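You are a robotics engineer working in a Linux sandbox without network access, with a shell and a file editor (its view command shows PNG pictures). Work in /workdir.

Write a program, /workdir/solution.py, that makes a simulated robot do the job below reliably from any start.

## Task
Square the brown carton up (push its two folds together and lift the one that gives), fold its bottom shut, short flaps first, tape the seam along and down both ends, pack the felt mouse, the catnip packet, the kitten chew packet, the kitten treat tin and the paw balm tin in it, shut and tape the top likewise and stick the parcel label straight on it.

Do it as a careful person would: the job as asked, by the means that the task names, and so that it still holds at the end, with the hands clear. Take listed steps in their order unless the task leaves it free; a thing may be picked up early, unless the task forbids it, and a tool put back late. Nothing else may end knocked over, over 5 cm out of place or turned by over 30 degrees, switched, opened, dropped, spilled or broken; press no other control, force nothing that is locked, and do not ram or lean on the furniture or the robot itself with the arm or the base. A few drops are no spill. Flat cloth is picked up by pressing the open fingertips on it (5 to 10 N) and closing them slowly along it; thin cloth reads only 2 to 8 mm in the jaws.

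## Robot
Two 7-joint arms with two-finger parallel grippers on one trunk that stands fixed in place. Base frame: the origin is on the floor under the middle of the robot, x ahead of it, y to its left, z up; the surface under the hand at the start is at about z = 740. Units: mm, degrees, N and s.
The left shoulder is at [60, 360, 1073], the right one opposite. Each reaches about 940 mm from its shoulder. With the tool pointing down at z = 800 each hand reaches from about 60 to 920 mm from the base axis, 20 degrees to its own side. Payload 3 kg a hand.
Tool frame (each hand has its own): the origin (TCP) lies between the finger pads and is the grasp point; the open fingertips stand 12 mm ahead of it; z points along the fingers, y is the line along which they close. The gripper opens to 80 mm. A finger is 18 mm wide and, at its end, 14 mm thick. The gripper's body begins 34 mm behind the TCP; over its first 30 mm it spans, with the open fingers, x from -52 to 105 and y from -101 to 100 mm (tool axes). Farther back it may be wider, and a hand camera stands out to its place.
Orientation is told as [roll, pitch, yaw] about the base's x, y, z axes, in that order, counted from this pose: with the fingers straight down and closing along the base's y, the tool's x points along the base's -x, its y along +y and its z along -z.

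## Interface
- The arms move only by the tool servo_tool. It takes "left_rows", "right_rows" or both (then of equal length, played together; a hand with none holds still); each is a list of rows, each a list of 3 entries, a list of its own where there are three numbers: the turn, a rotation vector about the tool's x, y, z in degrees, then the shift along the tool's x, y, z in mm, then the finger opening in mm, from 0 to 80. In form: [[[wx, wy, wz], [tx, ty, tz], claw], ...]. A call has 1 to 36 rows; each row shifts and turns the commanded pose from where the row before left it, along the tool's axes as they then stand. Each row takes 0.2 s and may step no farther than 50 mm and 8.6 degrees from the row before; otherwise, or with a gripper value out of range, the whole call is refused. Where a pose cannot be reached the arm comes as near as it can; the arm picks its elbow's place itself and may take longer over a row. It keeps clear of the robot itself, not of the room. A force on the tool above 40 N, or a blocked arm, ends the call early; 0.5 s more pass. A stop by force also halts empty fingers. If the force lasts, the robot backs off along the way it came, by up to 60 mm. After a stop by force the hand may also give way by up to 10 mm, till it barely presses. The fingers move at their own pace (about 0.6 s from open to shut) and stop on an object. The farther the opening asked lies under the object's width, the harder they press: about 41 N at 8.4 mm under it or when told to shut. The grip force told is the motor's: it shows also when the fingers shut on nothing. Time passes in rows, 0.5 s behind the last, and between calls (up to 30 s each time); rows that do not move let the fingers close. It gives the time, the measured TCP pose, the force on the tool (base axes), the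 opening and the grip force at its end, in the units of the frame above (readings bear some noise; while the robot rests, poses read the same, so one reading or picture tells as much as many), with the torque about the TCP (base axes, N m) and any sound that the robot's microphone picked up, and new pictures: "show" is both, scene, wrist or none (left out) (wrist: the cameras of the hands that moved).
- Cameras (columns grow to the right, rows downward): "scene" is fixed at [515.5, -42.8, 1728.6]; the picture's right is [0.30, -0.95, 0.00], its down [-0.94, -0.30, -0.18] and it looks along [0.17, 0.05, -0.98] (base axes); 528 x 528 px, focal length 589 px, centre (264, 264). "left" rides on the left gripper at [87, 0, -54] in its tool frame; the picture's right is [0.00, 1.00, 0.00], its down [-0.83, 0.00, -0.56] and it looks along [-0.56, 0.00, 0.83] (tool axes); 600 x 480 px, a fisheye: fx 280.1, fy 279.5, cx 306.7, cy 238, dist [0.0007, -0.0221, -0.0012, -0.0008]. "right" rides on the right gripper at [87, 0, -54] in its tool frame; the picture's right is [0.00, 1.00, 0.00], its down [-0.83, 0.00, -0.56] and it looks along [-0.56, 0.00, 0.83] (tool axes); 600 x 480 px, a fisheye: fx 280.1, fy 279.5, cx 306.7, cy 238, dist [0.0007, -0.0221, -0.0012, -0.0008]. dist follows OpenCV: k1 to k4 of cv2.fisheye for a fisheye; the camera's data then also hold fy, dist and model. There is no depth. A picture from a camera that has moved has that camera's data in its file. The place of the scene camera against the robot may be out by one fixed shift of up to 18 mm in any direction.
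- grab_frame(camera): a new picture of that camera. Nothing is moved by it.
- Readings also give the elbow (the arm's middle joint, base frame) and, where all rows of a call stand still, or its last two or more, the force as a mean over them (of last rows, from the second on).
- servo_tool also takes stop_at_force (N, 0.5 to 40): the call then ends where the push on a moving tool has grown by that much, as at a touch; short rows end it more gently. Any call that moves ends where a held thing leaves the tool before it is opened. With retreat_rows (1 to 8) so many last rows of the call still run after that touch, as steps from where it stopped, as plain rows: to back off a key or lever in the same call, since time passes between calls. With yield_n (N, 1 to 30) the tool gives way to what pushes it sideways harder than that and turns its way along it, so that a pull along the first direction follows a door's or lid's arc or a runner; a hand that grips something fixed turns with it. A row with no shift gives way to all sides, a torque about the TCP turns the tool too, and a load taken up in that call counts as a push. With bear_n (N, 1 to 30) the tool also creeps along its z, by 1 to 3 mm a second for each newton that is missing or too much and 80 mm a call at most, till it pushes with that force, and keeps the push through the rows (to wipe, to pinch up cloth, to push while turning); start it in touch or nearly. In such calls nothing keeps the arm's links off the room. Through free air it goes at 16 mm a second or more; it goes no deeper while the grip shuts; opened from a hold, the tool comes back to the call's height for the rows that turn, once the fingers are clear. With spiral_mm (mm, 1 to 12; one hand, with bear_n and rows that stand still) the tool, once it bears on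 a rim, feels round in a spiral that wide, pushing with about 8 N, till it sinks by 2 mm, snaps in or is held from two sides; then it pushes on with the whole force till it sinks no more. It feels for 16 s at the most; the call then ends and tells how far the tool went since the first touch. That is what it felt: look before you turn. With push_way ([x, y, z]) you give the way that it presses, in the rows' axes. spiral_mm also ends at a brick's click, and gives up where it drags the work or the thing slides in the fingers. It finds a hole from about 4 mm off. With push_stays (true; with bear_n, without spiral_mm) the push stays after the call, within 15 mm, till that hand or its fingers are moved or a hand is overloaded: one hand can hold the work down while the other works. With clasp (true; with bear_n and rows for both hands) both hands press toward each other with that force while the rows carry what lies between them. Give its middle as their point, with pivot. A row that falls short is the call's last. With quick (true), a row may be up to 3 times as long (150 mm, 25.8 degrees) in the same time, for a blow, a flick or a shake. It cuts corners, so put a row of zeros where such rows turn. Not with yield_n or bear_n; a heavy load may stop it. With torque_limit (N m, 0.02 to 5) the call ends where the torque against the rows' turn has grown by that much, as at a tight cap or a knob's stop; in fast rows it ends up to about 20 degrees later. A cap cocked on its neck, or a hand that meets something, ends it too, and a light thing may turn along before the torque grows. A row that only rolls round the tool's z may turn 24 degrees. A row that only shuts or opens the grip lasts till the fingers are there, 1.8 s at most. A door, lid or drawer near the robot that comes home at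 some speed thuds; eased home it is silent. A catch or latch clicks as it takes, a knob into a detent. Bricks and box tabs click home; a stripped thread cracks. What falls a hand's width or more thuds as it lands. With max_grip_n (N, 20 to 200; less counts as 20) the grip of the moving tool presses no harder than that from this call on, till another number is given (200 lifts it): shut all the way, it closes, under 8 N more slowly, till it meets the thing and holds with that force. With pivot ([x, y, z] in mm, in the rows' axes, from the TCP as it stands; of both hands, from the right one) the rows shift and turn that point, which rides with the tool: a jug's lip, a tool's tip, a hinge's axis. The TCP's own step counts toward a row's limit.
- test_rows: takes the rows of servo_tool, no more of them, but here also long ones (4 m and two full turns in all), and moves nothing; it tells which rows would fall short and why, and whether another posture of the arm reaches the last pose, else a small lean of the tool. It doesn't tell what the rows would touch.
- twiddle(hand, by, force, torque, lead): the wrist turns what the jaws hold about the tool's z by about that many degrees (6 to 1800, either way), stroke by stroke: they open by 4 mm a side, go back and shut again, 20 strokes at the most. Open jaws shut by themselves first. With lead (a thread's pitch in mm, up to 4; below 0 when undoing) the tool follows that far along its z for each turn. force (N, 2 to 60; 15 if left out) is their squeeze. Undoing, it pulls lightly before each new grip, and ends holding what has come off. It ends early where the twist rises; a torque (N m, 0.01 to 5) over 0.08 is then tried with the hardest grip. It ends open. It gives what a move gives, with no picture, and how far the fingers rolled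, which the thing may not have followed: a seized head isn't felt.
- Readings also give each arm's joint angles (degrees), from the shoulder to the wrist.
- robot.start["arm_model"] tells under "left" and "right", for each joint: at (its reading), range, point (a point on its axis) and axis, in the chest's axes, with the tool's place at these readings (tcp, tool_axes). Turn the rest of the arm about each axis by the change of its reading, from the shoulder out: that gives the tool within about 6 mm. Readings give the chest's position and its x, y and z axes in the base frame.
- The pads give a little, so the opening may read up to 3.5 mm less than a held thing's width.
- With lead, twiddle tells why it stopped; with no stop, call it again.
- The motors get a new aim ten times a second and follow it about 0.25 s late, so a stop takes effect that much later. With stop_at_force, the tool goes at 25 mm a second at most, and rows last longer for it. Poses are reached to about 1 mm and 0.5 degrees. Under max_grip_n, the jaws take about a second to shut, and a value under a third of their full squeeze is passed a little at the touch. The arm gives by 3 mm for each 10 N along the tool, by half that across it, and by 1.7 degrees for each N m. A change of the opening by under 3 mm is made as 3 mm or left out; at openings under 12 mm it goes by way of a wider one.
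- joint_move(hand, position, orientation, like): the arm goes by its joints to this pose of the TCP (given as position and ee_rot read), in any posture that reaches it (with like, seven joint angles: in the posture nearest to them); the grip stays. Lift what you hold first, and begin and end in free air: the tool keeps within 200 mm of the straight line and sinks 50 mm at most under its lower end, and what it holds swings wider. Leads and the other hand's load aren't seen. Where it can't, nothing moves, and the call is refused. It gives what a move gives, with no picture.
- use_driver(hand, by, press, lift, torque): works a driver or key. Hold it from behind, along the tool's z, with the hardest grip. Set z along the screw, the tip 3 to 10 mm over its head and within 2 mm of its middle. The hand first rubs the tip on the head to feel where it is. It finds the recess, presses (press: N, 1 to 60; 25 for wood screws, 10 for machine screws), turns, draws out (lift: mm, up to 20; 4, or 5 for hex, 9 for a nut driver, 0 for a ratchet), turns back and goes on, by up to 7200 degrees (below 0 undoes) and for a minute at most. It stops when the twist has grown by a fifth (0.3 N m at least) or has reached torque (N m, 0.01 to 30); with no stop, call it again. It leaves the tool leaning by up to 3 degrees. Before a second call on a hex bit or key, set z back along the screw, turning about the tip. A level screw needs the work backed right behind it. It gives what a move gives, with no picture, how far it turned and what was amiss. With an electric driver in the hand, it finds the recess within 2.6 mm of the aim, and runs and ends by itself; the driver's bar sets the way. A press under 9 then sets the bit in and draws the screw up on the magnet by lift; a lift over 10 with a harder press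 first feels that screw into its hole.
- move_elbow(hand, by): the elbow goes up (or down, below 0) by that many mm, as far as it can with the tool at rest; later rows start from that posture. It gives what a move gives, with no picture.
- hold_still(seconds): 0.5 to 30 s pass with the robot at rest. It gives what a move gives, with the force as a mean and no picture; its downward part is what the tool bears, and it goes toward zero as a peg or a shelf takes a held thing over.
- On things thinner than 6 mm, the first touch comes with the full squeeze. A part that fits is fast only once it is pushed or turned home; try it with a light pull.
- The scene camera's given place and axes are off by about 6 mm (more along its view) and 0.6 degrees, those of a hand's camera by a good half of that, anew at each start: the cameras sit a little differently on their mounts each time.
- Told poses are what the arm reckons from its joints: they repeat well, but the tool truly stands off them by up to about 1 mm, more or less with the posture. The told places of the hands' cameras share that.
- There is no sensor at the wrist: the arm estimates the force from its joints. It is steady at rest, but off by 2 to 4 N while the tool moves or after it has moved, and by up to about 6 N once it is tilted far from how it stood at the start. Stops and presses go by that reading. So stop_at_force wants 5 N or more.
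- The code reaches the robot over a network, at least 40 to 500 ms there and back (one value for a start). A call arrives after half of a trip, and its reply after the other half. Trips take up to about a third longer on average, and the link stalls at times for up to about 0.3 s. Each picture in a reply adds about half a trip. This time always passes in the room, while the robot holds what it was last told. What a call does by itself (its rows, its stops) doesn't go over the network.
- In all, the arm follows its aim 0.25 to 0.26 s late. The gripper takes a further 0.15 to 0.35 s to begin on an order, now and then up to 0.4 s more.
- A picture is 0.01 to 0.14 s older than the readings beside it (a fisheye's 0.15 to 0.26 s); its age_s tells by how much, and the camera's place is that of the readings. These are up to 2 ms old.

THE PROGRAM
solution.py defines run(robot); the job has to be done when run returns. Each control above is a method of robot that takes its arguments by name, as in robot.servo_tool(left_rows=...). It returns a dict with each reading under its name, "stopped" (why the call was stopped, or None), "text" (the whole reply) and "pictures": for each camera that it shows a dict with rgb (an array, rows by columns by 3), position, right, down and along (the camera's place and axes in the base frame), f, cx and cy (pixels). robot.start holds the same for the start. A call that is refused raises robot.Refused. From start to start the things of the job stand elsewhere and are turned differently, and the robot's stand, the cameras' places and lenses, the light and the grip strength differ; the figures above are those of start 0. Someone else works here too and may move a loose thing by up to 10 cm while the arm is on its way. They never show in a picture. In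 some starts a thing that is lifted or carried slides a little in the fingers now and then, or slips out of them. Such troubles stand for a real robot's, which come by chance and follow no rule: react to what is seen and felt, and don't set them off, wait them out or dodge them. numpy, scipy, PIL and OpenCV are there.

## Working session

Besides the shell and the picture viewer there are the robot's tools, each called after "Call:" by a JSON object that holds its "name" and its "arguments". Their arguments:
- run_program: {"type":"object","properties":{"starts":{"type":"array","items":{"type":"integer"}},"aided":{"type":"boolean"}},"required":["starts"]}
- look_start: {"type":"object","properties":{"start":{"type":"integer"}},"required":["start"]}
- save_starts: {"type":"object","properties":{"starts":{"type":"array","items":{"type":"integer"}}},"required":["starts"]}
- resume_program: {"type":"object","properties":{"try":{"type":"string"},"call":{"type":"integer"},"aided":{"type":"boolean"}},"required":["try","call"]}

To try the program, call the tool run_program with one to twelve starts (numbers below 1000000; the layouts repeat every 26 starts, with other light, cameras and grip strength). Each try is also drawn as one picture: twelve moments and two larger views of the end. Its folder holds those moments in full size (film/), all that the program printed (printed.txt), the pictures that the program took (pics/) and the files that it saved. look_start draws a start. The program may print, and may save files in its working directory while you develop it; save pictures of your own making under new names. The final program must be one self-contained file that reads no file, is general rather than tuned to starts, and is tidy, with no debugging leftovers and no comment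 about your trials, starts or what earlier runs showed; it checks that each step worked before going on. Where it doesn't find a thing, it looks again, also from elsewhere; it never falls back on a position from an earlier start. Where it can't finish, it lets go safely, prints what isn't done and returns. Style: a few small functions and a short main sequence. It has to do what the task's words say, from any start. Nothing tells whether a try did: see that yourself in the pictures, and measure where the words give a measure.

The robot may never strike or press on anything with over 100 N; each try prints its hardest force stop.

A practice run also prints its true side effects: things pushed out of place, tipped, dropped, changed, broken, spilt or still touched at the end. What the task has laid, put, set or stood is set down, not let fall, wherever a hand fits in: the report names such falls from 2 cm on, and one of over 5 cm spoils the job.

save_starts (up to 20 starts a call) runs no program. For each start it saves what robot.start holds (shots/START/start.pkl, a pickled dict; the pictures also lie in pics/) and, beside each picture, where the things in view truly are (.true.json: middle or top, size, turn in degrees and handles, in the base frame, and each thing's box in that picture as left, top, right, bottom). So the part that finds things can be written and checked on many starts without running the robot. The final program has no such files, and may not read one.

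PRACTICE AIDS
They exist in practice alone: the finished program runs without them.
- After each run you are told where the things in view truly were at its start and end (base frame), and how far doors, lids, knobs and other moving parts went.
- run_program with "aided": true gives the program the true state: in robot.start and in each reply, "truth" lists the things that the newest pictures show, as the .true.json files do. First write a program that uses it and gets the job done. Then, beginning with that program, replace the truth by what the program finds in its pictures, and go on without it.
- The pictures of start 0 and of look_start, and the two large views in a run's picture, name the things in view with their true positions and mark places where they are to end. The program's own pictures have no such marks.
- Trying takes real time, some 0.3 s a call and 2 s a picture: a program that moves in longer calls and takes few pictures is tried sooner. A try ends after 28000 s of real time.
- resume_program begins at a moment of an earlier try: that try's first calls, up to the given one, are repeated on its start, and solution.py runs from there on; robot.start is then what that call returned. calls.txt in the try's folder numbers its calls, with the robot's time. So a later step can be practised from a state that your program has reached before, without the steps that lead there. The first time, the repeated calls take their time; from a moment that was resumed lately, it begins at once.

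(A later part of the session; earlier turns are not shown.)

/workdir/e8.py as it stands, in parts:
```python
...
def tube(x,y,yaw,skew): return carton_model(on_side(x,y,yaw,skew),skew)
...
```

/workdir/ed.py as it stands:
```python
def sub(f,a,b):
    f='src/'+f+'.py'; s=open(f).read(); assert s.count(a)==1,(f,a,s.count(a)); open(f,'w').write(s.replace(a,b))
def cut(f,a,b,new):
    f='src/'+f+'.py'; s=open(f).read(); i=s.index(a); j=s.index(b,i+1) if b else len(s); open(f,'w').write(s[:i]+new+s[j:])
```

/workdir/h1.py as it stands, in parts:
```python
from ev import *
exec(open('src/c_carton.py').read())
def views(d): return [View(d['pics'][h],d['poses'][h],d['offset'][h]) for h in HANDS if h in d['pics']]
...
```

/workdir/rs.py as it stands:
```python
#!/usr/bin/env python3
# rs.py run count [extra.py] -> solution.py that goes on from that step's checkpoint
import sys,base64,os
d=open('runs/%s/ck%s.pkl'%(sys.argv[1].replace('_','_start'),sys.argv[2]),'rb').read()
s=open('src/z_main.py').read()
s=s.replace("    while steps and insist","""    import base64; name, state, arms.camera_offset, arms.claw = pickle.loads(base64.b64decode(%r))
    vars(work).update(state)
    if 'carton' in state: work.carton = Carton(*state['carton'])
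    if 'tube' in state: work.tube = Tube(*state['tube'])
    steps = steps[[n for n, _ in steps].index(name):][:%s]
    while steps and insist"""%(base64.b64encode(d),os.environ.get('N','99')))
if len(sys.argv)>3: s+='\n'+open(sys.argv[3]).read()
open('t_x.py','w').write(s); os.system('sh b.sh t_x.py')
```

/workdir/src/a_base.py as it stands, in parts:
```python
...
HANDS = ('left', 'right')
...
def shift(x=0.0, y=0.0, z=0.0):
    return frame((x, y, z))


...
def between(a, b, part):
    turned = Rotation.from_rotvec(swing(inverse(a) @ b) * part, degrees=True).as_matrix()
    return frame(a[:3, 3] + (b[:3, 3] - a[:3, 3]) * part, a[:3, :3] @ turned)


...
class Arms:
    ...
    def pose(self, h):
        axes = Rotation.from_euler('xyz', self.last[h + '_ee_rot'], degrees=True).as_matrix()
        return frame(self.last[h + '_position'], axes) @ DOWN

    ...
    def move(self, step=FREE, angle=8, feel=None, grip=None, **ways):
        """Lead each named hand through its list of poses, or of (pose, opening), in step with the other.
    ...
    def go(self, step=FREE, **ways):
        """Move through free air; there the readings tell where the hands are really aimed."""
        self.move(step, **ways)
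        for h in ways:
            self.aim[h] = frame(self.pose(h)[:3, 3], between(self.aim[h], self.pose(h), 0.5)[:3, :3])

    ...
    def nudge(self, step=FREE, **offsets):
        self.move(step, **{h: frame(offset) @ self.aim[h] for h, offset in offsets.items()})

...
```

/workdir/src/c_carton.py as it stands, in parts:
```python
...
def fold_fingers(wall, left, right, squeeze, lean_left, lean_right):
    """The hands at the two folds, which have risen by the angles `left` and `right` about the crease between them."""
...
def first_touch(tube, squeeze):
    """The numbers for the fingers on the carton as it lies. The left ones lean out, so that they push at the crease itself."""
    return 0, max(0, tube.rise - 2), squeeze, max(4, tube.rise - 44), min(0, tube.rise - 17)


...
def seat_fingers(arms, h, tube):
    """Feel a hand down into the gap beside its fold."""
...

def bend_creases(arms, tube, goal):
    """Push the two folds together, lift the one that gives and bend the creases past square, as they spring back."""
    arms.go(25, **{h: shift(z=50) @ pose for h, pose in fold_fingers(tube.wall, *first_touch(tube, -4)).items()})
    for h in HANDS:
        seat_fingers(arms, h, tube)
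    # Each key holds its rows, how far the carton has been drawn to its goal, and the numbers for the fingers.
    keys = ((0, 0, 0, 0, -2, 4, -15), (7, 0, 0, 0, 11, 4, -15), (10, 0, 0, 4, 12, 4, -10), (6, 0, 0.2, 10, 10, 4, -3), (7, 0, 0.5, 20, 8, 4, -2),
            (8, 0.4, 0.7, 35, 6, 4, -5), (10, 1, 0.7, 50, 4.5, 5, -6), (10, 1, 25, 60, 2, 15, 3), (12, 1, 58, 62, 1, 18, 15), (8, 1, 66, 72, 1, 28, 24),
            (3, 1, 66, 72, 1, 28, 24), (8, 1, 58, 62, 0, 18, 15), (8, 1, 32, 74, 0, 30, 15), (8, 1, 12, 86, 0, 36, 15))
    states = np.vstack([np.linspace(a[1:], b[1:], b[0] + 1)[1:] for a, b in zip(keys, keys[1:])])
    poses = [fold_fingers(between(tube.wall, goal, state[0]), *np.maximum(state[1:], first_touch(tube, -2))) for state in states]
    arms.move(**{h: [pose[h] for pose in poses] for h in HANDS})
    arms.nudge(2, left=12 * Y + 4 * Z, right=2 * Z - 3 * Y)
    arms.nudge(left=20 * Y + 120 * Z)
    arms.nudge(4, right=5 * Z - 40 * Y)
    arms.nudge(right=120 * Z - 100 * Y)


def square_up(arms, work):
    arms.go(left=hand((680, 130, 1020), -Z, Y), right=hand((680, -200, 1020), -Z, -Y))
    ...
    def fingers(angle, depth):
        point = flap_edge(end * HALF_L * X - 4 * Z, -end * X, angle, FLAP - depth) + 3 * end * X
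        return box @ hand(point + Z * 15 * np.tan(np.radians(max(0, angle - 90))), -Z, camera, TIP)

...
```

```bash
cd /workdir && cat > e1.py <<'EOF'
from ed import *
s=open('src/c_carton.py').read()
a=s.index('def bend_creases'); b=s.index('    arms.nudge(2, left=12 * Y + 4 * Z')
new='''def bend_creases(arms, tube, goal):
    """Push the two folds together, lift the one that gives and bend the creases past square, as they spring back."""
    def lead(*keys, feel=None):
        """Each key holds its rows, how far the carton has been drawn to its goal, and the numbers for the fingers."""
        states = np.vstack([np.linspace(a[1:], b[1:], b[0] + 1)[1:] for a, b in zip(keys, keys[1:])])
        poses = [fold_fingers(between(tube.wall, goal, drawn), *np.maximum(numbers, first_touch(tube, -2)))
                 for drawn, *numbers in states]
        arms.move(feel=feel, **{h: [pose[h] for pose in poses] for h in HANDS})

    arms.go(25, **{h: shift(z=50) @ pose for h, pose in fold_fingers(tube.wall, *first_touch(tube, -4)).items()})
    for h in HANDS:
        seat_fingers(arms, h, tube)
    bent, at_stop = (1, 63, 68, 1, 24, 21), (1, 65, 70.5, 1, 27, 23)
    lead((0, 0, 0, 0, -2, 4, -15), (7, 0, 0, 0, 11, 4, -15), (10, 0, 0, 4, 12, 4, -10), (6, 0, 0.2, 10, 10, 4, -3),
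         (7, 0, 0.5, 20, 8, 4, -2), (8, 0.4, 0.7, 35, 6, 4, -5), (10, 1, 0.7, 50, 4.5, 5, -6), (10, 1, 25, 60, 2, 15, 3),
         (12, 1, 58, 62, 1, 18, 15), (5, *bent))
    lead((0, *bent), (6, *at_stop), (2, *at_stop), feel=10)
    lead((0, *at_stop), (1, *bent), (5, 1, 58, 62, 0, 18, 15), (8, 1, 32, 74, 0, 30, 15), (8, 1, 12, 86, 0, 36, 15))
'''
open('src/c_carton.py','w').write(s[:a]+new+s[b:])
EOF
python3 e1.py && grep -h "lying carton" runs/113*/log.txt | awk '{print}' | grep -v " 8[0-9]\.[0-9]\]" | head -30; N=2 python3 rs.py 113_101 9
```

```text
SEE 5 #36 t=89 lying carton [ 663.6 -149.5   -0.1   14.8] q0.19 err [ 1.6 -5.5 -0.1] 
SEE 6 #39 t=91 lying carton [ 662.7 -146.7   -0.2   15.8] q0.20 err [ 0.7 -2.7 -0.2] 
SEE 6 #40 t=91 lying carton None q0.09 err  
SEE 7 #43 t=123 lying carton None q0.08 err  
SEE 8 #46 t=155 lying carton None q0.09 err  
FAILED #46 t=155 the lying carton cannot be found | find:453 < see_tube:546 < square_up:667
While trying to square the carton up: the lying carton cannot be found.
SEE 10 #57 t=199 lying carton None q0.08 err  
SEE 11 #60 t=230 lying carton None q0.07 err  
SEE 12 #63 t=263 lying carton None q0.09 err  
FAILED #63 t=263 the lying carton cannot be found | find:453 < see_tube:546 < square_up:667
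While trying to square the carton up: the lying carton cannot be found.
SEE 14 #74 t=306 lying carton None q0.09 err  
SEE 15 #77 t=338 lying carton None q0.08 err  
SEE 16 #80 t=370 lying carton None q0.09 err  
FAILED #80 t=370 the lying carton cannot be found | find:453 < see_tube:546 < square_up:667
While trying to square the carton up: the lying carton cannot be found.
SEE 18 #91 t=414 lying carton None q0.10 err  
SEE 19 #94 t=447 lying carton None q0.08 err  
SEE 20 #97 t=479 lying carton None q0.09 err  
FAILED #97 t=479 the lying carton cannot be found | find:453 < see_tube:546 < square_up:667
While trying to square the carton up: the lying carton cannot be found.
SEE 22 #108 t=523 lying carton None q0.09 err  
SEE 23 #111 t=555 lying carton None q0.07 err  
SEE 24 #114 t=587 lying carton None q0.09 err  
FAILED #114 t=587 the lying carton cannot be found | find:453 < see_tube:546 < square_up:667
While trying to square the carton up: the lying carton cannot be found.
SEE 26 #125 t=631 lying carton None q0.09 err  
SEE 27 #128 t=663 lying carton None q0.07 err  
SEE 28 #131 t=695 lying carton None q0.09 err  
```

Call:
{"name": "resume_program", "arguments": {"try": "113_start101", "call": 9, "aided": true}}

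```text
start 101: the program ran to its end; ended at 141 s after 56 calls; force stops 0; side effects: none; picture: runs/115_start101/film.png
truly, at the start (base frame, mm): brown carton middle [630.0, 5.0, 742.0], turned -78.0 degrees; felt mouse middle [661.0, 173.0, 762.0], turned 0.0 degrees; brown carton inside top [591.0, -3.0, 828.0], turned -78.0 degrees; catnip packet middle [836.0, 313.0, 766.0], turned -88.0 degrees; kitten chew packet middle [752.0, 315.0, 767.0], turned -93.0 degrees; kitten treat tin middle [836.0, 193.0, 771.0], turned -90.0 degrees; paw balm tin middle [756.0, 215.0, 764.0], turned -90.0 degrees; parcel label middle [583.0, 297.0, 825.0], turned -90.0 degrees; tea towel middle [450.0, 702.0, 882.0], its own corners [[283.0, 815.0, 880.0], [285.0, 811.0, 882.0], [292.0, 812.0, 883.0], [296.0, 812.0, 886.0]], 27% lying open; ironing board middle [350.0, 700.0, 439.0], turned 0.0 degrees; brown carton back bottom flap middle [577.0, -180.0, 752.0], turned to 0.0 degrees (shut 90.0, open 0.0); brown carton front bottom flap middle [543.0, -14.0, 742.0], turned to 0.0 degrees (shut 90.0, open 0.0); brown carton left bottom flap middle [541.0, 12.0, 749.0], turned to 0.0 degrees (shut 90.0, open 0.0); brown carton back wall middle [664.0, -162.0, 752.0], turned to 178.0 degrees (shut 90.0, open 0.0); brown carton left wall middle [625.0, 29.0, 749.0], turned to 2.0 degrees (shut 90.0, open 0.0); brown carton back top flap middle [751.0, -144.0, 752.0], turned to 0.0 degrees (shut 90.0, open 0.0)
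truly, at the end (base frame, mm): brown carton middle [542.0, -190.0, 871.0], turned -16.0 degrees; felt mouse middle [661.0, 173.0, 762.0], turned 0.0 degrees; brown carton inside top [565.0, -106.0, 911.0], turned -16.0 degrees; catnip packet middle [836.0, 313.0, 766.0], turned -88.0 degrees; kitten chew packet middle [752.0, 315.0, 767.0], turned -93.0 degrees; kitten treat tin middle [836.0, 193.0, 771.0], turned -90.0 degrees; paw balm tin middle [756.0, 215.0, 764.0], turned -90.0 degrees; parcel label middle [583.0, 297.0, 825.0], turned -90.0 degrees; brown carton front bottom flap middle [542.0, -191.0, 960.0], turned to -1.3 degrees (shut 90.0, open 0.0); brown carton right bottom flap middle [689.0, -143.0, 956.0], turned to -0.0 degrees (shut 90.0, open 0.0); label feeder middle [609.0, 297.0, 787.0], turned -90.0 degrees; brown carton right wall middle [689.0, -143.0, 871.0], turned to 78.5 degrees (shut 90.0, open 0.0); blue tape gun middle [693.0, -420.0, 779.0], turned 11.0 degrees; brown carton left bottom flap middle [474.0, -81.0, 956.0], turned to 0.0 degrees (shut 90.0, open 0.0); tape gun board middle [697.0, -418.0, 745.0], turned -81.0 degrees; brown carton front top flap middle [542.0, -189.0, 783.0], turned to 0.2 degrees (shut 90.0, open 0.0)
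truly, parts that move: brown carton back bottom flap turns from 90 (shut) to 0 (open) degrees: 0 at the start, -35.8 to 0.1 on the way, -29.1 at the end; brown carton front bottom flap turns from 90 (shut) to 0 (open) degrees: 0 at the start, -1.4 to 0.2 on the way, -1.3 at the end; brown carton left bottom flap turns from 90 (shut) to 0 (open) degrees: 0 at the start, 0 to 0 on the way, 0 at the end; brown carton back wall turns from 90 (shut) to 0 (open) degrees: 178 at the start, 45.1 to 178 on the way, 101.5 at the end; brown carton left wall turns from 90 (shut) to 0 (open) degrees: 2 at the start, 2 to 134.9 on the way, 78.5 at the end; brown carton back top flap turns from 90 (shut) to 0 (open) degrees: 0 at the start, 0 to 0.2 on the way, 0.2 at the end; brown carton right wall turns from 90 (shut) to 0 (open) degrees: 2 at the start, 2 to 134.9 on the way, 78.5 at the end; brown carton right bottom flap turns from 90 (shut) to 0 (open) degrees: -0 at the start, -0 to -0 on the way, -0 at the end
The parcel is done.
```

```bash
cd /workdir && grep -h "lying\|NOTE" runs/115*/log.txt; cat src/b_eyes.py
```

```text
SEE 1 #3 t=12 lying carton [633.7   3.7  11.6  88.5] q0.19 err [ 3.7 -1.3 -0.4] 
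SEE 2 #12 t=42 lying carton [631.9  -8.4  12.4  87.9] q0.14 err [ 2.9 -0.4  0.4] 
SEE 3 #29 t=89 lying carton [657.3 -98.8  -0.5  12. ] q0.17 err [ 0.3  2.2 -0.5] 
SEE 4 #32 t=91 lying carton [ 657.7 -100.9   -0.5   11.7] q0.17 err [ 0.7  0.1 -0.5] 
# Seeing. A model is a function of a few numbers that gives a thing's edges and the blocks that may hide them.
# A block is a frame with half sizes.
def grid(*sides):
    return np.stack(np.meshgrid(*sides, indexing='ij'), -1).reshape(-1, len(sides))


TABLE_TOP = grid(range(440, 1040, 2), range(-640, 560, 2), (TABLE,)).reshape(300, -1, 3)
CORNERS = grid((-1, 1), (-1, 1), (-1, 1))
BLOCK_EDGES = np.array([(a, b) for a in CORNERS for b in CORNERS if (b - a).sum() == np.abs(b - a).sum() == 2])


def solid(*blocks):
    return np.vstack([apply(middle, BLOCK_EDGES * half) for middle, half in blocks]), blocks


def ring(middle, radius, step=20):
    points = apply(middle, [(radius * cos(a), radius * sin(a), 0) for a in range(0, 361, step)])
    return np.stack([points[:-1], points[1:]], 1)


def gap(points, blocks):
    """How near the points come to any of the blocks; below 0 they are inside one."""
    outside = [np.abs(apply(inverse(middle), points)) - half for middle, half in blocks]
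    return min((np.linalg.norm(np.maximum(out, 0), axis=1) + np.minimum(out.max(1), 0)).min() for out in outside)


def hand_outline(pose, opening):
    out = opening / 2 + 14
    return apply(pose, np.vstack([grid((-9, 9), (-out, -out + 14, out - 14, out), (12, -10)), grid((-9, 9), (-out - 10, out + 10), (-20,)),
                                  grid((-31, 0, 31), np.linspace(-102, 102, 13), (-34, -60, -90)), grid((-60, 74, 108), (-15, 15), (-41, -75)),
                                  grid((-50, 0, 50), (-50, 0, 50), (-113, -160, -210))]))


class View:
    """A picture of a hand's fisheye camera, which sits `offset` from its told place (tool axes)."""

    def __init__(self, picture, tool, offset=np.zeros(3)):
        self.lens, self.tool = picture, tool
        u, _, v = np.linalg.svd([picture['right'], picture['down'], picture['along']])
        self.axes, self.place = u @ v, picture['position'] + tool[:3, :3] @ offset
        self.tone = cv2.GaussianBlur(np.log(np.ascontiguousarray(picture['rgb'], np.float32) + 10), (0, 0), 0.7)

    def project(self, points):
        x, y, z = np.moveaxis((points - self.place) @ self.axes.T, -1, 0)
        radius = np.hypot(x, y) + 1e-9
        angle = np.minimum(np.arctan2(radius, z), 1.6)
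        scale = angle * np.polyval([*self.lens['dist'][::-1], 1], angle ** 2) / radius
        return np.stack([self.lens['cx'] + self.lens['f'] * x * scale, self.lens['cy'] + self.lens['fy'] * y * scale], -1)

    def sees(self, points, blocks=()):
        pixels = self.project(points)
        seen = (np.linalg.norm(pixels - (self.lens['cx'], self.lens['cy']), axis=-1) < 285) & (4 < pixels[..., 1]) & (pixels[..., 1] < 405)
        for middle, half in blocks:
            eye = apply(inverse(middle), self.place)
            way = apply(inverse(middle), points) - eye + 1e-9
            near, far = np.sort([(side * (np.array(half) - 0.1) - eye) / way for side in (-1, 1)], axis=0)
            seen &= ~((near.max(-1) < far.min(-1)) & (near.max(-1) < 1))
        return seen

    def pale(self, points):
        """Whether the points look much paler than the picture as a whole."""
        return np.median(sample(self.tone, self.project(points))[:, 2]) > np.median(self.tone[100:400, 150:450, 2]) + 0.4

    def tints(self, points):
        return sample(self.tone, self.project(points)) @ ((1, 0), (-1, -1), (0, 1))

    def shows(self, colour, points, ground=TABLE_TOP[::6, ::6]):
        """A colour is the least and the most of red and of blue over green, counted from what most of the ground looks like."""
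        tints = self.tints(points) - np.median(self.tints(ground)[self.sees(ground)], axis=0)
        return ((colour[0] < tints) & (tints < colour[1])).all(-1) & self.sees(points)

    def patches(self, colour, z):
        """The patches of a colour at a height over the table, largest first: x, y, direction, length and width."""
        mask = np.uint8(self.shows(colour, TABLE_TOP + (z - TABLE) * Z))
        for step, size in ((cv2.MORPH_CLOSE, 9), (cv2.MORPH_OPEN, 7)):
            mask = cv2.morphologyEx(mask, step, cv2.getStructuringElement(cv2.MORPH_ELLIPSE, (size, size)))
        found = []
        for outline in sorted(cv2.findContours(mask, cv2.RETR_EXTERNAL, cv2.CHAIN_APPROX_NONE)[0], key=cv2.contourArea, reverse=True):
            (column, row), (across, down), angle = cv2.minAreaRect(outline)
            found.append((440 + 2 * row, 2 * column - 640, 90 * (across > down) - angle, 2 * max(across, down), 2 * min(across, down)))
        return found


def sample(image, pixels):
    rows = pixels.astype(np.float32).reshape(len(pixels), -1, 2)
    return cv2.remap(image, rows, None, cv2.INTER_LINEAR, borderMode=cv2.BORDER_REPLICATE).reshape(*pixels.shape[:-1], 3)


def edge_profiles(views, model, numbers, spread, reach=60):
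    """For each visible piece of the model's edges: how strong an edge the picture has at each distance beside it,
    and by how many pixels the piece moves for a change of each number by its spread."""
    edges, blocks = model(*numbers)
    counts = np.round(np.linalg.norm(edges[:, 1] - edges[:, 0], axis=1) / 15 + 0.15).astype(int)
    which = np.repeat(range(len(edges)), counts)
    parts = (np.concatenate([np.arange(n) for n in counts])[:, None] + np.linspace(0.1, 0.9, 5)) / counts[which, None]

    def pieces(edges):
        return edges[which, :1] + parts[..., None] * (edges[which, 1:] - edges[which, :1])

    points, moved = pieces(edges), np.array([pieces(model(*numbers + step)[0])[:, 2] for step in np.diag(spread) / 20])
    profiles, slopes = [np.zeros((0, 2 * reach + 1))], [np.zeros((0, len(numbers)))]
    for view in views:
        pixels = view.project(points)
        run = pixels[:, -1] - pixels[:, 0]
        length = np.linalg.norm(run, axis=1)
        seen = view.sees(points[:, 2], blocks) & (length > 4)
        if seen.any():
            normal = run[seen, ::-1] * (1, -1) / length[seen, None]
            strips = sample(view.tone, pixels[seen, :, None] + np.arange(-reach - 1, reach + 2)[:, None] * normal[:, None, None]).mean(1)
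            contrast = np.linalg.norm(strips[:, 2:] - strips[:, :-2], axis=2)
            profiles.append(contrast / (contrast + 0.12))
            slopes.append(20 * np.einsum('kpi,pi->pk', view.project(moved[:, seen]) - pixels[seen, 2], normal))
    return np.vstack(profiles), np.vstack(slopes)


def fit(views, model, guess, spread, scales=(1, 0.5, 0.25, 0.1)):
    """The numbers near `guess` at which the model's edges lie best on those in the pictures, and how well they do."""
    numbers, spread, chance = np.array(guess, float), np.array(spread, float), np.random.default_rng(0)
    fewest = max(4, len(model(*numbers)[0]) / 3)
    for scale in scales:
        profiles, slopes = edge_profiles(views, model, numbers, spread)
        if len(profiles) < fewest:
            return numbers, 0.0
        rows, reach = np.arange(len(profiles)) * profiles.shape[1], profiles.shape[1] // 2
        profiles -= gaussian_filter1d(profiles, 6)
        middle, width = np.zeros(len(numbers)), np.full(len(numbers), float(scale))
        for _ in range(8):
            soft = gaussian_filter1d(profiles, np.clip(np.median(np.linalg.norm(slopes * width, axis=1)) / 4, 0.5, 2.5))
            steps = middle + width * chance.normal(size=(1000, len(numbers)))
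            places = np.clip(np.rint(steps @ slopes.T).astype(int), -reach, reach) + reach + rows
            scores = soft.take(places).mean(1) - 0.002 * (((numbers - guess) / spread + steps) ** 2).sum(1)
            best = steps[np.argsort(-scores)[:30]]
            middle, width = best.mean(0), 0.2 * width + 0.9 * best.std(0)
        numbers = numbers + middle * spread
    return numbers, scores.max()


def best_fit(views, model, guesses, spread):
    rough = max((fit(views, model, guess, spread, (1, 0.4)) for guess in guesses), key=lambda found: found[1])
    return fit(views, model, rough[0], np.array(spread) / 3)


def around(guess, offsets):
    return guess + np.pad(offsets, ((0, 0), (0, len(guess) - 3)))


def locate(views, model, guesses, spread, sure, loose=True):
    """Fit a model whose first numbers are x, y and yaw; unless a loose thing surely is near a guess, search all round."""
    def search(offsets, spread):
        return best_fit(views, model, np.vstack([around(guess, offsets) for guess in guesses]), spread)

    found = search(np.vstack([CORNERS[[0, 3, 5, 6]], [0, 0, 0]]) * spread[:3], spread)
    if loose and found[1] < sure:
        steps = range(-90, 91, 45)
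        wide = search(grid(steps, steps, (-16, 0, 16)), (20, 20, 7, *spread[3:]))
        print('   wide search', found, wide)  # DEV
        found = wide if wide[1] > 1.2 * found[1] else found
    QUALITY[0] = found[1]  # DEV
    return found[0] if found[1] > 0.7 * sure else None


def look(arms, h):
    return View(arms.call('grab_frame', camera=h)['pictures'][h], arms.pose(h), arms.camera_offset[h])


def find(arms, name, finder, free, busy=()):
    """What `finder` makes of the hands' views; if it finds nothing, the free hands look again from elsewhere."""
    home = {h: arms.aim[h] for h in free}
    for offset in ((0, 0, 0), (-30, 0, 40), (30, 0, 70)):
        if any(offset):
            arms.go(**{h: frame(offset) @ home[h] for h in free})
        found = finder([look(arms, h) for h in free + busy])
        report(arms, name, found)  # DEV
        if found is not None:
            if any(offset):
                arms.go(**home)
            return found
    raise Trouble('the %s cannot be found' % name)


def home_in(thing, hover, see, place=lambda thing: thing):
    """Hover at a thing until a look from there finds it unmoved."""
    for _ in range(4):
        hover(thing)
        before, thing = thing, see(thing)
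        if np.linalg.norm((place(thing) - place(before))[:3, 3]) < 12:
            return thing
    raise Trouble('a thing does not stay where it is')


def calibrate(arms, h):
    """Tell where a camera really sits from where it sees the dark pads of its open jaws."""
    corners = [(9, 40.5, 8.6), (9, 49, 8.6), (9, 49, 1.5), (9, 49, -5.6), (0.5, 49, -5.6), (-7, 49, -5.6)]
    edges = np.array([np.array(pair) * (1, side, 1) for pair in zip(corners, corners[1:]) for side in (1, -1)])
    picture = arms.call('grab_frame', camera=h)['pictures'][h]
    return best_fit([View(picture, arms.pose(h))], lambda *offset: (apply(arms.pose(h), edges - offset), ()), 4 * CORNERS, (4, 4, 4))
```

```bash
cd /workdir && cat src/d_tape.py src/f_label.py
```

```text
# The tape gun. Its frame lies in its roller: x toward the nose, y toward the roll.
GUN_GRIP = hand((-186, 33.5, -9), X * sin(12) - Z * cos(12), -X)
HUB, HANDLE = np.array([(-102.5, 59, 25), (-229.5, 34.5, 0)])
GUN_ON_BOARD, GUN_WEIGHT, GIVE = 779.0, 3.0, 0.3
BLUE = ((-2, 0.6), (-0.36, 2))
GUN_ASIDE = PLACE @ shift(-20, -200, 1010) @ turn(Y, 90) @ turn(X, 90) @ GUN_GRIP
OVER_GUN = hand((700, -430, 1000))


def gun_model(z, x, y, yaw):
    gun = level(x, y, z, yaw)
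    edges, blocks = solid((gun @ frame(HANDLE), (64, 10, 13)))
    return np.vstack([edges, ring(gun @ frame(HUB - Z), 55), ring(gun @ frame(HUB), 37.5), ring(gun @ shift(2.5, 1, 26), 12)]), blocks


def gun_board(gun):
    return gun @ shift(-136.5, 51, -44), (170, 80, 15)


def spot_gun(view, home, near):
    """The gun on its board or, once its home there is known, on the table. Its hub and its handle look blue, unless there is glare."""
    def blueness(gun):
        hub, handle = [view.shows(BLUE, apply(gun, points)).mean() for points in blue_parts]
        return (0.2 + hub) * handle

    blue_parts = HUB + CORNERS * (22, 22, 0), HANDLE + grid(range(-56, 57, 16), (0,), (13,))
    guns = [level(*patch[:2], GUN_ON_BOARD, yaw) @ shift(*-part[:2]) for part in (HUB, HANDLE)
            for patch in view.patches(BLUE, GUN_ON_BOARD + part[2])[:3] for yaw in range(-180, 180, 3)]
    guns = near + sorted(filter(blueness, guns), key=blueness, reverse=True)[:20]
    if not guns:
        return None
    z = GUN_ON_BOARD - 10 * (home is not None and gap([apply(guns[0], HUB) - 64 * Z], [gun_board(home)]) > 0)
    (x, y, yaw), quality = best_fit([view], partial(gun_model, z), map(spot, guns), (5, 7, 4))
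    QUALITY[0] = quality  # DEV
    gun = level(x, y, z, yaw)
    return gun if quality > (0.2 if blueness(gun) > 0.1 else 0.28) else None


def see_gun(arms, home=None, near=()):
    return find(arms, 'tape gun', lambda views: spot_gun(views[0], home, list(near)), ('right',))


def seek_gun(arms, home):
    arms.jump('right', OVER_GUN, POSTURE['right gun'])
    arms.jaws('right', 55)
    return see_gun(arms, home)


def has_gun(arms):
    return arms.holds('right') and arms.width('right') > 10


def draw_gun_near(arms, gun):
    """Press on the hub of a gun that lies out of reach, leaning no more than need be, and slide it nearer."""
    def on_hub(point):
        poses = [hand(point, -Z * cos(lean) - way * sin(lean), -way, BACK_EDGE) for lean in range(4, 45, 4)]
        return min(poses, key=partial(overreach, 'right'))

    way, hold = to_shoulder('right', gun @ GUN_GRIP), arms.aim['left']
    start, end = [on_hub(apply(gun, HUB) + far * way) for far in (0, overreach('right', gun @ GUN_GRIP) + 15)]
    arms.travel('right', frame(70 * way + 200 * Z) @ start, 44)
    arms.go(20, right=shift(z=20) @ start)
    arms.touch('right', 40, 3)
    arms.move(2, left=hold)  # The stop at the touch also eases the hand that holds the flaps down.
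    show(arms, 'on hub %s' % start[:3, 3], ('right',), q=True)  # DEV
    arms.move(4, right=shift(z=(arms.aim['right'] - start)[2, 3]) @ end)
    show(arms, 'drawn', ('right',), q=True)  # DEV
    arms.nudge(right=200 * Z)
    arms.travel('right', OVER_GUN)


def gun_in_reach(arms, work, place):
    """Find the gun. To get at one that lies far off, the carton has to leave its place for a while."""
    gun = seek_gun(arms, work.gun)
    if not overreach('right', gun @ GUN_GRIP):
        return gun
    slide_carton(arms, work, PLACE @ shift(-40, 40, place[2, 3]))
    for _ in range(3):
        if overreach('right', gun @ GUN_GRIP):
            draw_gun_near(arms, gun)
            gun = seek_gun(arms, work.gun)
    slide_carton(arms, work, place)
    return seek_gun(arms, work.gun)


def swing_gun_home(arms, home):
    """Bring the gun over its place by the joints, which unwinds the arm."""
    with suppress(Trouble):
        arms.move(20, right=within_reach('right', shift(z=1220 - arms.aim['right'][2, 3]) @ arms.aim['right']))
    arms.jump('right', shift(z=380) @ home @ GUN_GRIP, POSTURE['down'])


def take_gun(arms, gun, home):
    def above(gun, z):
        return within_reach('right', shift(z=z) @ gun @ GUN_GRIP, 5)

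    def hover(gun):
        if arms.aim['right'][2, 3] > gun[2, 3] + 150:
            arms.travel('right', above(gun, 210))
        arms.go(right=above(gun, 110))

    gun = home_in(gun, hover, lambda gun: see_gun(arms, home, [gun]))
    arms.go(right=above(gun, 50))
    arms.move(15, right=gun @ GUN_GRIP)
    if not 18 < arms.jaws('right', 0, grip=200) < 26:
        raise Trouble('the tape gun is not in the fingers')
    arms.move(10, right=above(gun, 60))
    arms.move(right=above(gun, 290))
    if not is_at(gun, home, 140):
        swing_gun_home(arms, home)


def put_gun_back(arms, home):
    grip = home @ GUN_GRIP
    show(arms, 'gun away', ('right',), q=True)  # DEV
    try:
        arms.move(right=shift(z=280) @ grip)
    except Trouble:
        swing_gun_home(arms, home)
    show(arms, 'gun over', ('right',), q=True)  # DEV
    arms.move(20, right=shift(z=25) @ grip)
    arms.move(3, feel=7, right=shift(z=-2) @ grip)
    arms.jaws('right', 55)
    arms.nudge(right=150 * Z)


def tape_seam(arms, work):
    """Start on the far wall, roll along the seam and down the near wall, and tear the tape off."""
    box, end = work.carton.frame, HALF_L + CARD / 2

    def roller(x, z, pitch, y=0):
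        return box @ shift(x, y, CARD / 2 + z) @ turn(Y, 90 - pitch) @ turn(X, 90) @ GUN_GRIP

    def to(*keys, step=5):
        """Lead the roller through the keys, and tell by how much it is held back from the last."""
        arms.heard = ''  # DEV
        arms.move(step, right=[roller(*key) for key in keys])
        back = (inverse(box) @ (arms.pose('right') - arms.aim['right']) @ inverse(GUN_GRIP))[:3, 3]
        print('  roller', np.array(keys[-1]), back, 'F', arms.force('right'), arms.last['right_moment'], 'w', arms.width('right'), arms.heard[6:], np.round(arms.last['right_joint angles']).astype(int))  # DEV
        return back

    def roll_on_top(stops, z):
        for x in stops:
            to((x, z, 0), step=8)
            push = (arms.force('right')[2] + GUN_WEIGHT + (arms.pose('right') - arms.aim['right'])[2, 3] / GIVE) / 2
            if x < 100 and push < 4:
                raise Trouble('the roller has lost the carton')
            z += np.clip((11 - push) * -GIVE, -3.5, 2)
        return z

    def roll_on_wall(side, pitch, z, last):
        """Press till the arm gives or the gun begins to prise the jaws open, and keep that up while rolling."""
        x, width = end + 18, arms.width('right')
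        free = to((side * x, z, pitch))[0]
        while side * (last - z) > 0:
            back = side * (to((side * x, z, pitch), step=4)[0] - free)
            firm = back > 2.8 or arms.width('right') > width + 0.5
            x, z = x - np.clip(3.8 - back, 0, 1 if firm else 2.5), z + side * (7 if firm else 0.5)
            if x < end - 8:
                raise Trouble("the roller does not meet the carton's end")
        to((side * x, last, pitch), step=4)
        return x

    arms.go(right=[roller(150, 90, 0), roller(138, -5, -25), roller(133, -38, -46)])
    x = roll_on_wall(1, -46, -38, -9)
    to((x + 4, 0, -46), (x + 3, 11, -46), (end, 17, -40), (end - 6, 17, -5))
    z = roll_on_top([end - 10] * 3 + [70], 11)
    to((64, z + 7, 0))
    way = (628 - box[0, 3]) / box[0, 0] * box[:3, 0]
    arms.nudge(4, left=way + 3 * unit(way), right=way)  # The gun can only get at the near end farther off.
    box = frame(way) @ box
    work.carton = work.carton._replace(frame=box)
    print('   expected', spot(box)); peek(arms, 'shifted', ('left',))  # DEV
    z = roll_on_top([56, 32], z)
    arms.nudge(10, left=30 * Z)
    arms.go(left=[box @ hand((-60, 110, 70)), box @ hand((30, 230, 110), -Z, Y)])
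    top = roll_on_top([-10, -60, -end + 6], z)
    to((-end + 2, top + 6, 10), (-end - 8, top + 5, 30), (-end - 18, 10, 52), (-end - 22, -2, 52), (-end - 22, -14, 52))
    hold = box @ hand((35, 0, CARD / 2), -Z, Y, TIP)
    try:
        arms.go(left=[shift(z=45) @ hold, shift(z=8) @ hold])
        arms.touch('left', 20, 4.5)
        show(arms, 'hold')  # DEV
        roll_on_wall(-1, 52, -15, -42)
    finally:
        to((-end - 35, -42, 52), (-end - 48, -10, 40, -25), (-end - 48, 35, 24, -105), step=25)
    arms.nudge(20, left=50 * Z)
    arms.go(left=box @ hand((30, 230, 110), -Z, Y))
    arms.go(right=roller(-60, 90, 0, -180))


def bare_places(arms, box):
    """Look at both ends of the carton; gives its frame and the parts of the seam that have no tape."""
    def taped(view, points, aside):
        tone = [sample(view.tone, view.project(apply(box, points + y * Y))) for y in (-aside, aside, -55, 55)]
        yellow = [part[:, 1] - part[:, 2] for part in tone]
        print('    tape', np.minimum(*yellow[:2]) - np.minimum(*yellow[2:]) * 1)  # DEV
        return (np.minimum(*yellow[:2]) - np.minimum(*yellow[2:]) > 0.2).all()

    arms.travel('left', box @ hand((-110, 0, 70), -Z, -X), 80)
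    arms.travel('right', box @ hand((110, 0, 70), -Z, X), 80)
    box, bare = see_parcel(arms, box, HANDS), []
    for h, end, name in (('left', -1, 'near'), ('right', 1, 'far')):
        view = look(arms, h)
        if not taped(view, grid(end * np.arange(0, 101, 20), (0,), (CARD / 2,)), 9):
            bare.append('the %s half of the seam' % name)
        if not taped(view, grid((end * (HALF_L + CARD / 2),), (0,), (-12, -22, -32)), 5):
            bare.append('the %s end' % name)
    return box, bare


def shut_and_tape(arms, work):
    carton, work.carton = work.carton, work.carton._replace(flaps=(OPEN, *PART_SHUT, SHUT))
    work.carton = work.carton._replace(frame=shut_flaps(arms, carton), skew=None)
    place = taping_place(look(arms, 'right'), carton.frame[2, 3])
    print('   goal', spot(place))  # DEV
    slide_carton(arms, work, place)
    take_gun(arms, gun_in_reach(arms, work, place), work.gun)
    tape_seam(arms, work)
    put_gun_back(arms, work.gun)
    box, bare = bare_places(arms, work.carton.frame)
    work.carton = work.carton._replace(frame=box)
    if bare:
        raise Trouble('there is no tape on ' + ' and '.join(bare))


# The label. Its frame lies in its middle, x toward the end that is not overhanging.
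LABEL_HALF, LABEL_ROW = 57.0, -43.0
SLOPE = X * cos(50) - Z * sin(50)
OVER_FEEDER = hand((600, 290, 1000))
LABEL_FACE = grid(range(-15, 51, 5), range(-30, 31, 10), (0,))


def feeder_model(x, y, yaw):
    label = level(x, y, 825, yaw)
    return solid((label, (LABEL_HALF, 38, 0.01)), (label @ shift(32, 0, -39), (53, 60, 36)))


def see_label(arms):
    def finder(views):
        found = locate(views, feeder_model, [(600, 290, 0)], (20, 20, 5), 0.35)
        label = None if found is None else level(*found[:2], 825, found[2])
        return label if label is not None and views[0].pale(apply(label, LABEL_FACE)) else None

    return find(arms, 'label', finder, ('left',))


def take_label(arms, label):
    """Pinch the end that overhangs the feeder and peel the label off."""
    pinch = label @ hand((9 - LABEL_HALF, 0, 10), SLOPE, Y)
    arms.jump('left', shift(-30, 0, 120) @ pinch, POSTURE['left label'])
    if arms.last['left_elbow'][2] < 1310:  # A low elbow would stand out beside the table.
        arms.call('move_elbow', hand='left', by=1340 - arms.last['left_elbow'][2])
    show(arms, 'elbow %s' % arms.last['left_elbow'], ('left',), q=True)  # DEV
    arms.go(left=(along(label, -40, 0, 20) @ pinch, 40))
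    arms.go(step=8, left=along(label, -40) @ pinch)
    if arms.move(5, feel=8, left=pinch):
        raise Trouble('the hand met something on its way to the label')
    shut = [(shift(z=3) @ pinch, 0)] * 3
    for way in ([(pinch, 12)] * 3 + shut, shut, shut, *[along(label, x, 0, z) @ pinch for x, z in ((8, 22), (15, 40), (45, 95))]):
        with suppress(Trouble):  # The jaws shut only as the label bends into them, which the robot may take for a loss.
            arms.move(6, grip=200, left=way)
    show(arms, 'peeled %s' % arms.last['left_elbow'], ('left',), q=True)  # DEV
    arms.go(left=shift(z=150) @ pinch)
    if look(arms, 'left').pale(apply(label, LABEL_FACE)):
        raise Trouble('the label has not come off its feeder')


def stick_label(arms, box):
    """Lay the hanging label on the front flap from its far end, hold it there while the fingers come off the glue, and press it on."""
    def held(angle, chord=99, rise=0):
        return box @ hand((LABEL_HALF + 5 - chord * cos(angle), LABEL_ROW + 1, CARD / 2 + rise + chord * sin(angle)), SLOPE, Y, TIP)

    def presser(x, z, lean=0):
        return box @ hand((x, LABEL_ROW, CARD / 2 + z), -Z * cos(lean) - X * sin(lean), X, (9, 0, 12))

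    arms.go(left=[held(61, 102, 70), held(61, 102, 15)])
    arms.move(3, left=held(61, 102, -2))
    arms.move(5, left=[held(angle) for angle in (55, 48, 40, 32, 25, 18, 12)])
    arms.travel('right', box @ hand((130, -130, 130), -Z, X), 44)
    arms.go(right=[presser(90, 60, 25), presser(50, 8, 25)])
    arms.touch('right', 20, 2)
    depth = (arms.aim['right'] - presser(50, 0, 25))[2, 3] - 1
    show(arms, 'held %.1f' % depth, q=True)  # DEV
    arms.jaws('left', 14)
    arms.move(3, left=along(box, -30) @ arms.aim['left'])
    arms.go(left=[along(box, -30, y, z) @ arms.aim['left'] for y, z in ((0, 60), (330, 150))])
    arms.nudge(right=15 * Z)
    arms.move(6, right=[presser(x, z) for x in np.linspace(58, -40, 7) for z in (8, 8, 3, depth, depth, depth, 8, 8)])
    show(arms, 'dabbed', q=True)  # DEV
    arms.go(right=box @ hand((60, -43, 130), -Z, X))


def check_label(arms, box):
    def model(x, y, yaw):
        return solid((level(x, y, box[2, 3] + CARD, yaw), (LABEL_HALF, 38, 0.01)))

    label = find(arms, 'label on the carton', lambda views: locate(views, model, [spot(box @ shift(y=LABEL_ROW))], (10, 10, 4), 0.35), ('right',))
    x, y, yaw = spot(inverse(see_parcel(arms, box, ('right',))) @ level(*label[:2], 0, label[2]))
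    print('   label at', x, y, yaw)  # DEV
    if abs(yaw) > 6 or np.hypot(x / 2, y - LABEL_ROW) > 10:
        raise Trouble('the label sits askew on the carton')


def label_box(arms, work):
    arms.travel('right', hand((680, -400, 1000), -Z, -Y), 80)
    arms.travel('left', OVER_FEEDER, 80)
    take_label(arms, see_label(arms))
    arms.travel('right', work.carton.frame @ hand((110, -20, 110), -Z, X))
    box = unless_moved(work.carton.frame, see_parcel(arms, work.carton.frame, ('right',)))
    arms.travel('right', hand((680, -400, 1000), -Z, -Y))
    stick_label(arms, box)
    peek(arms, 'labelled', ('right',))  # DEV
    check_label(arms, box)
```

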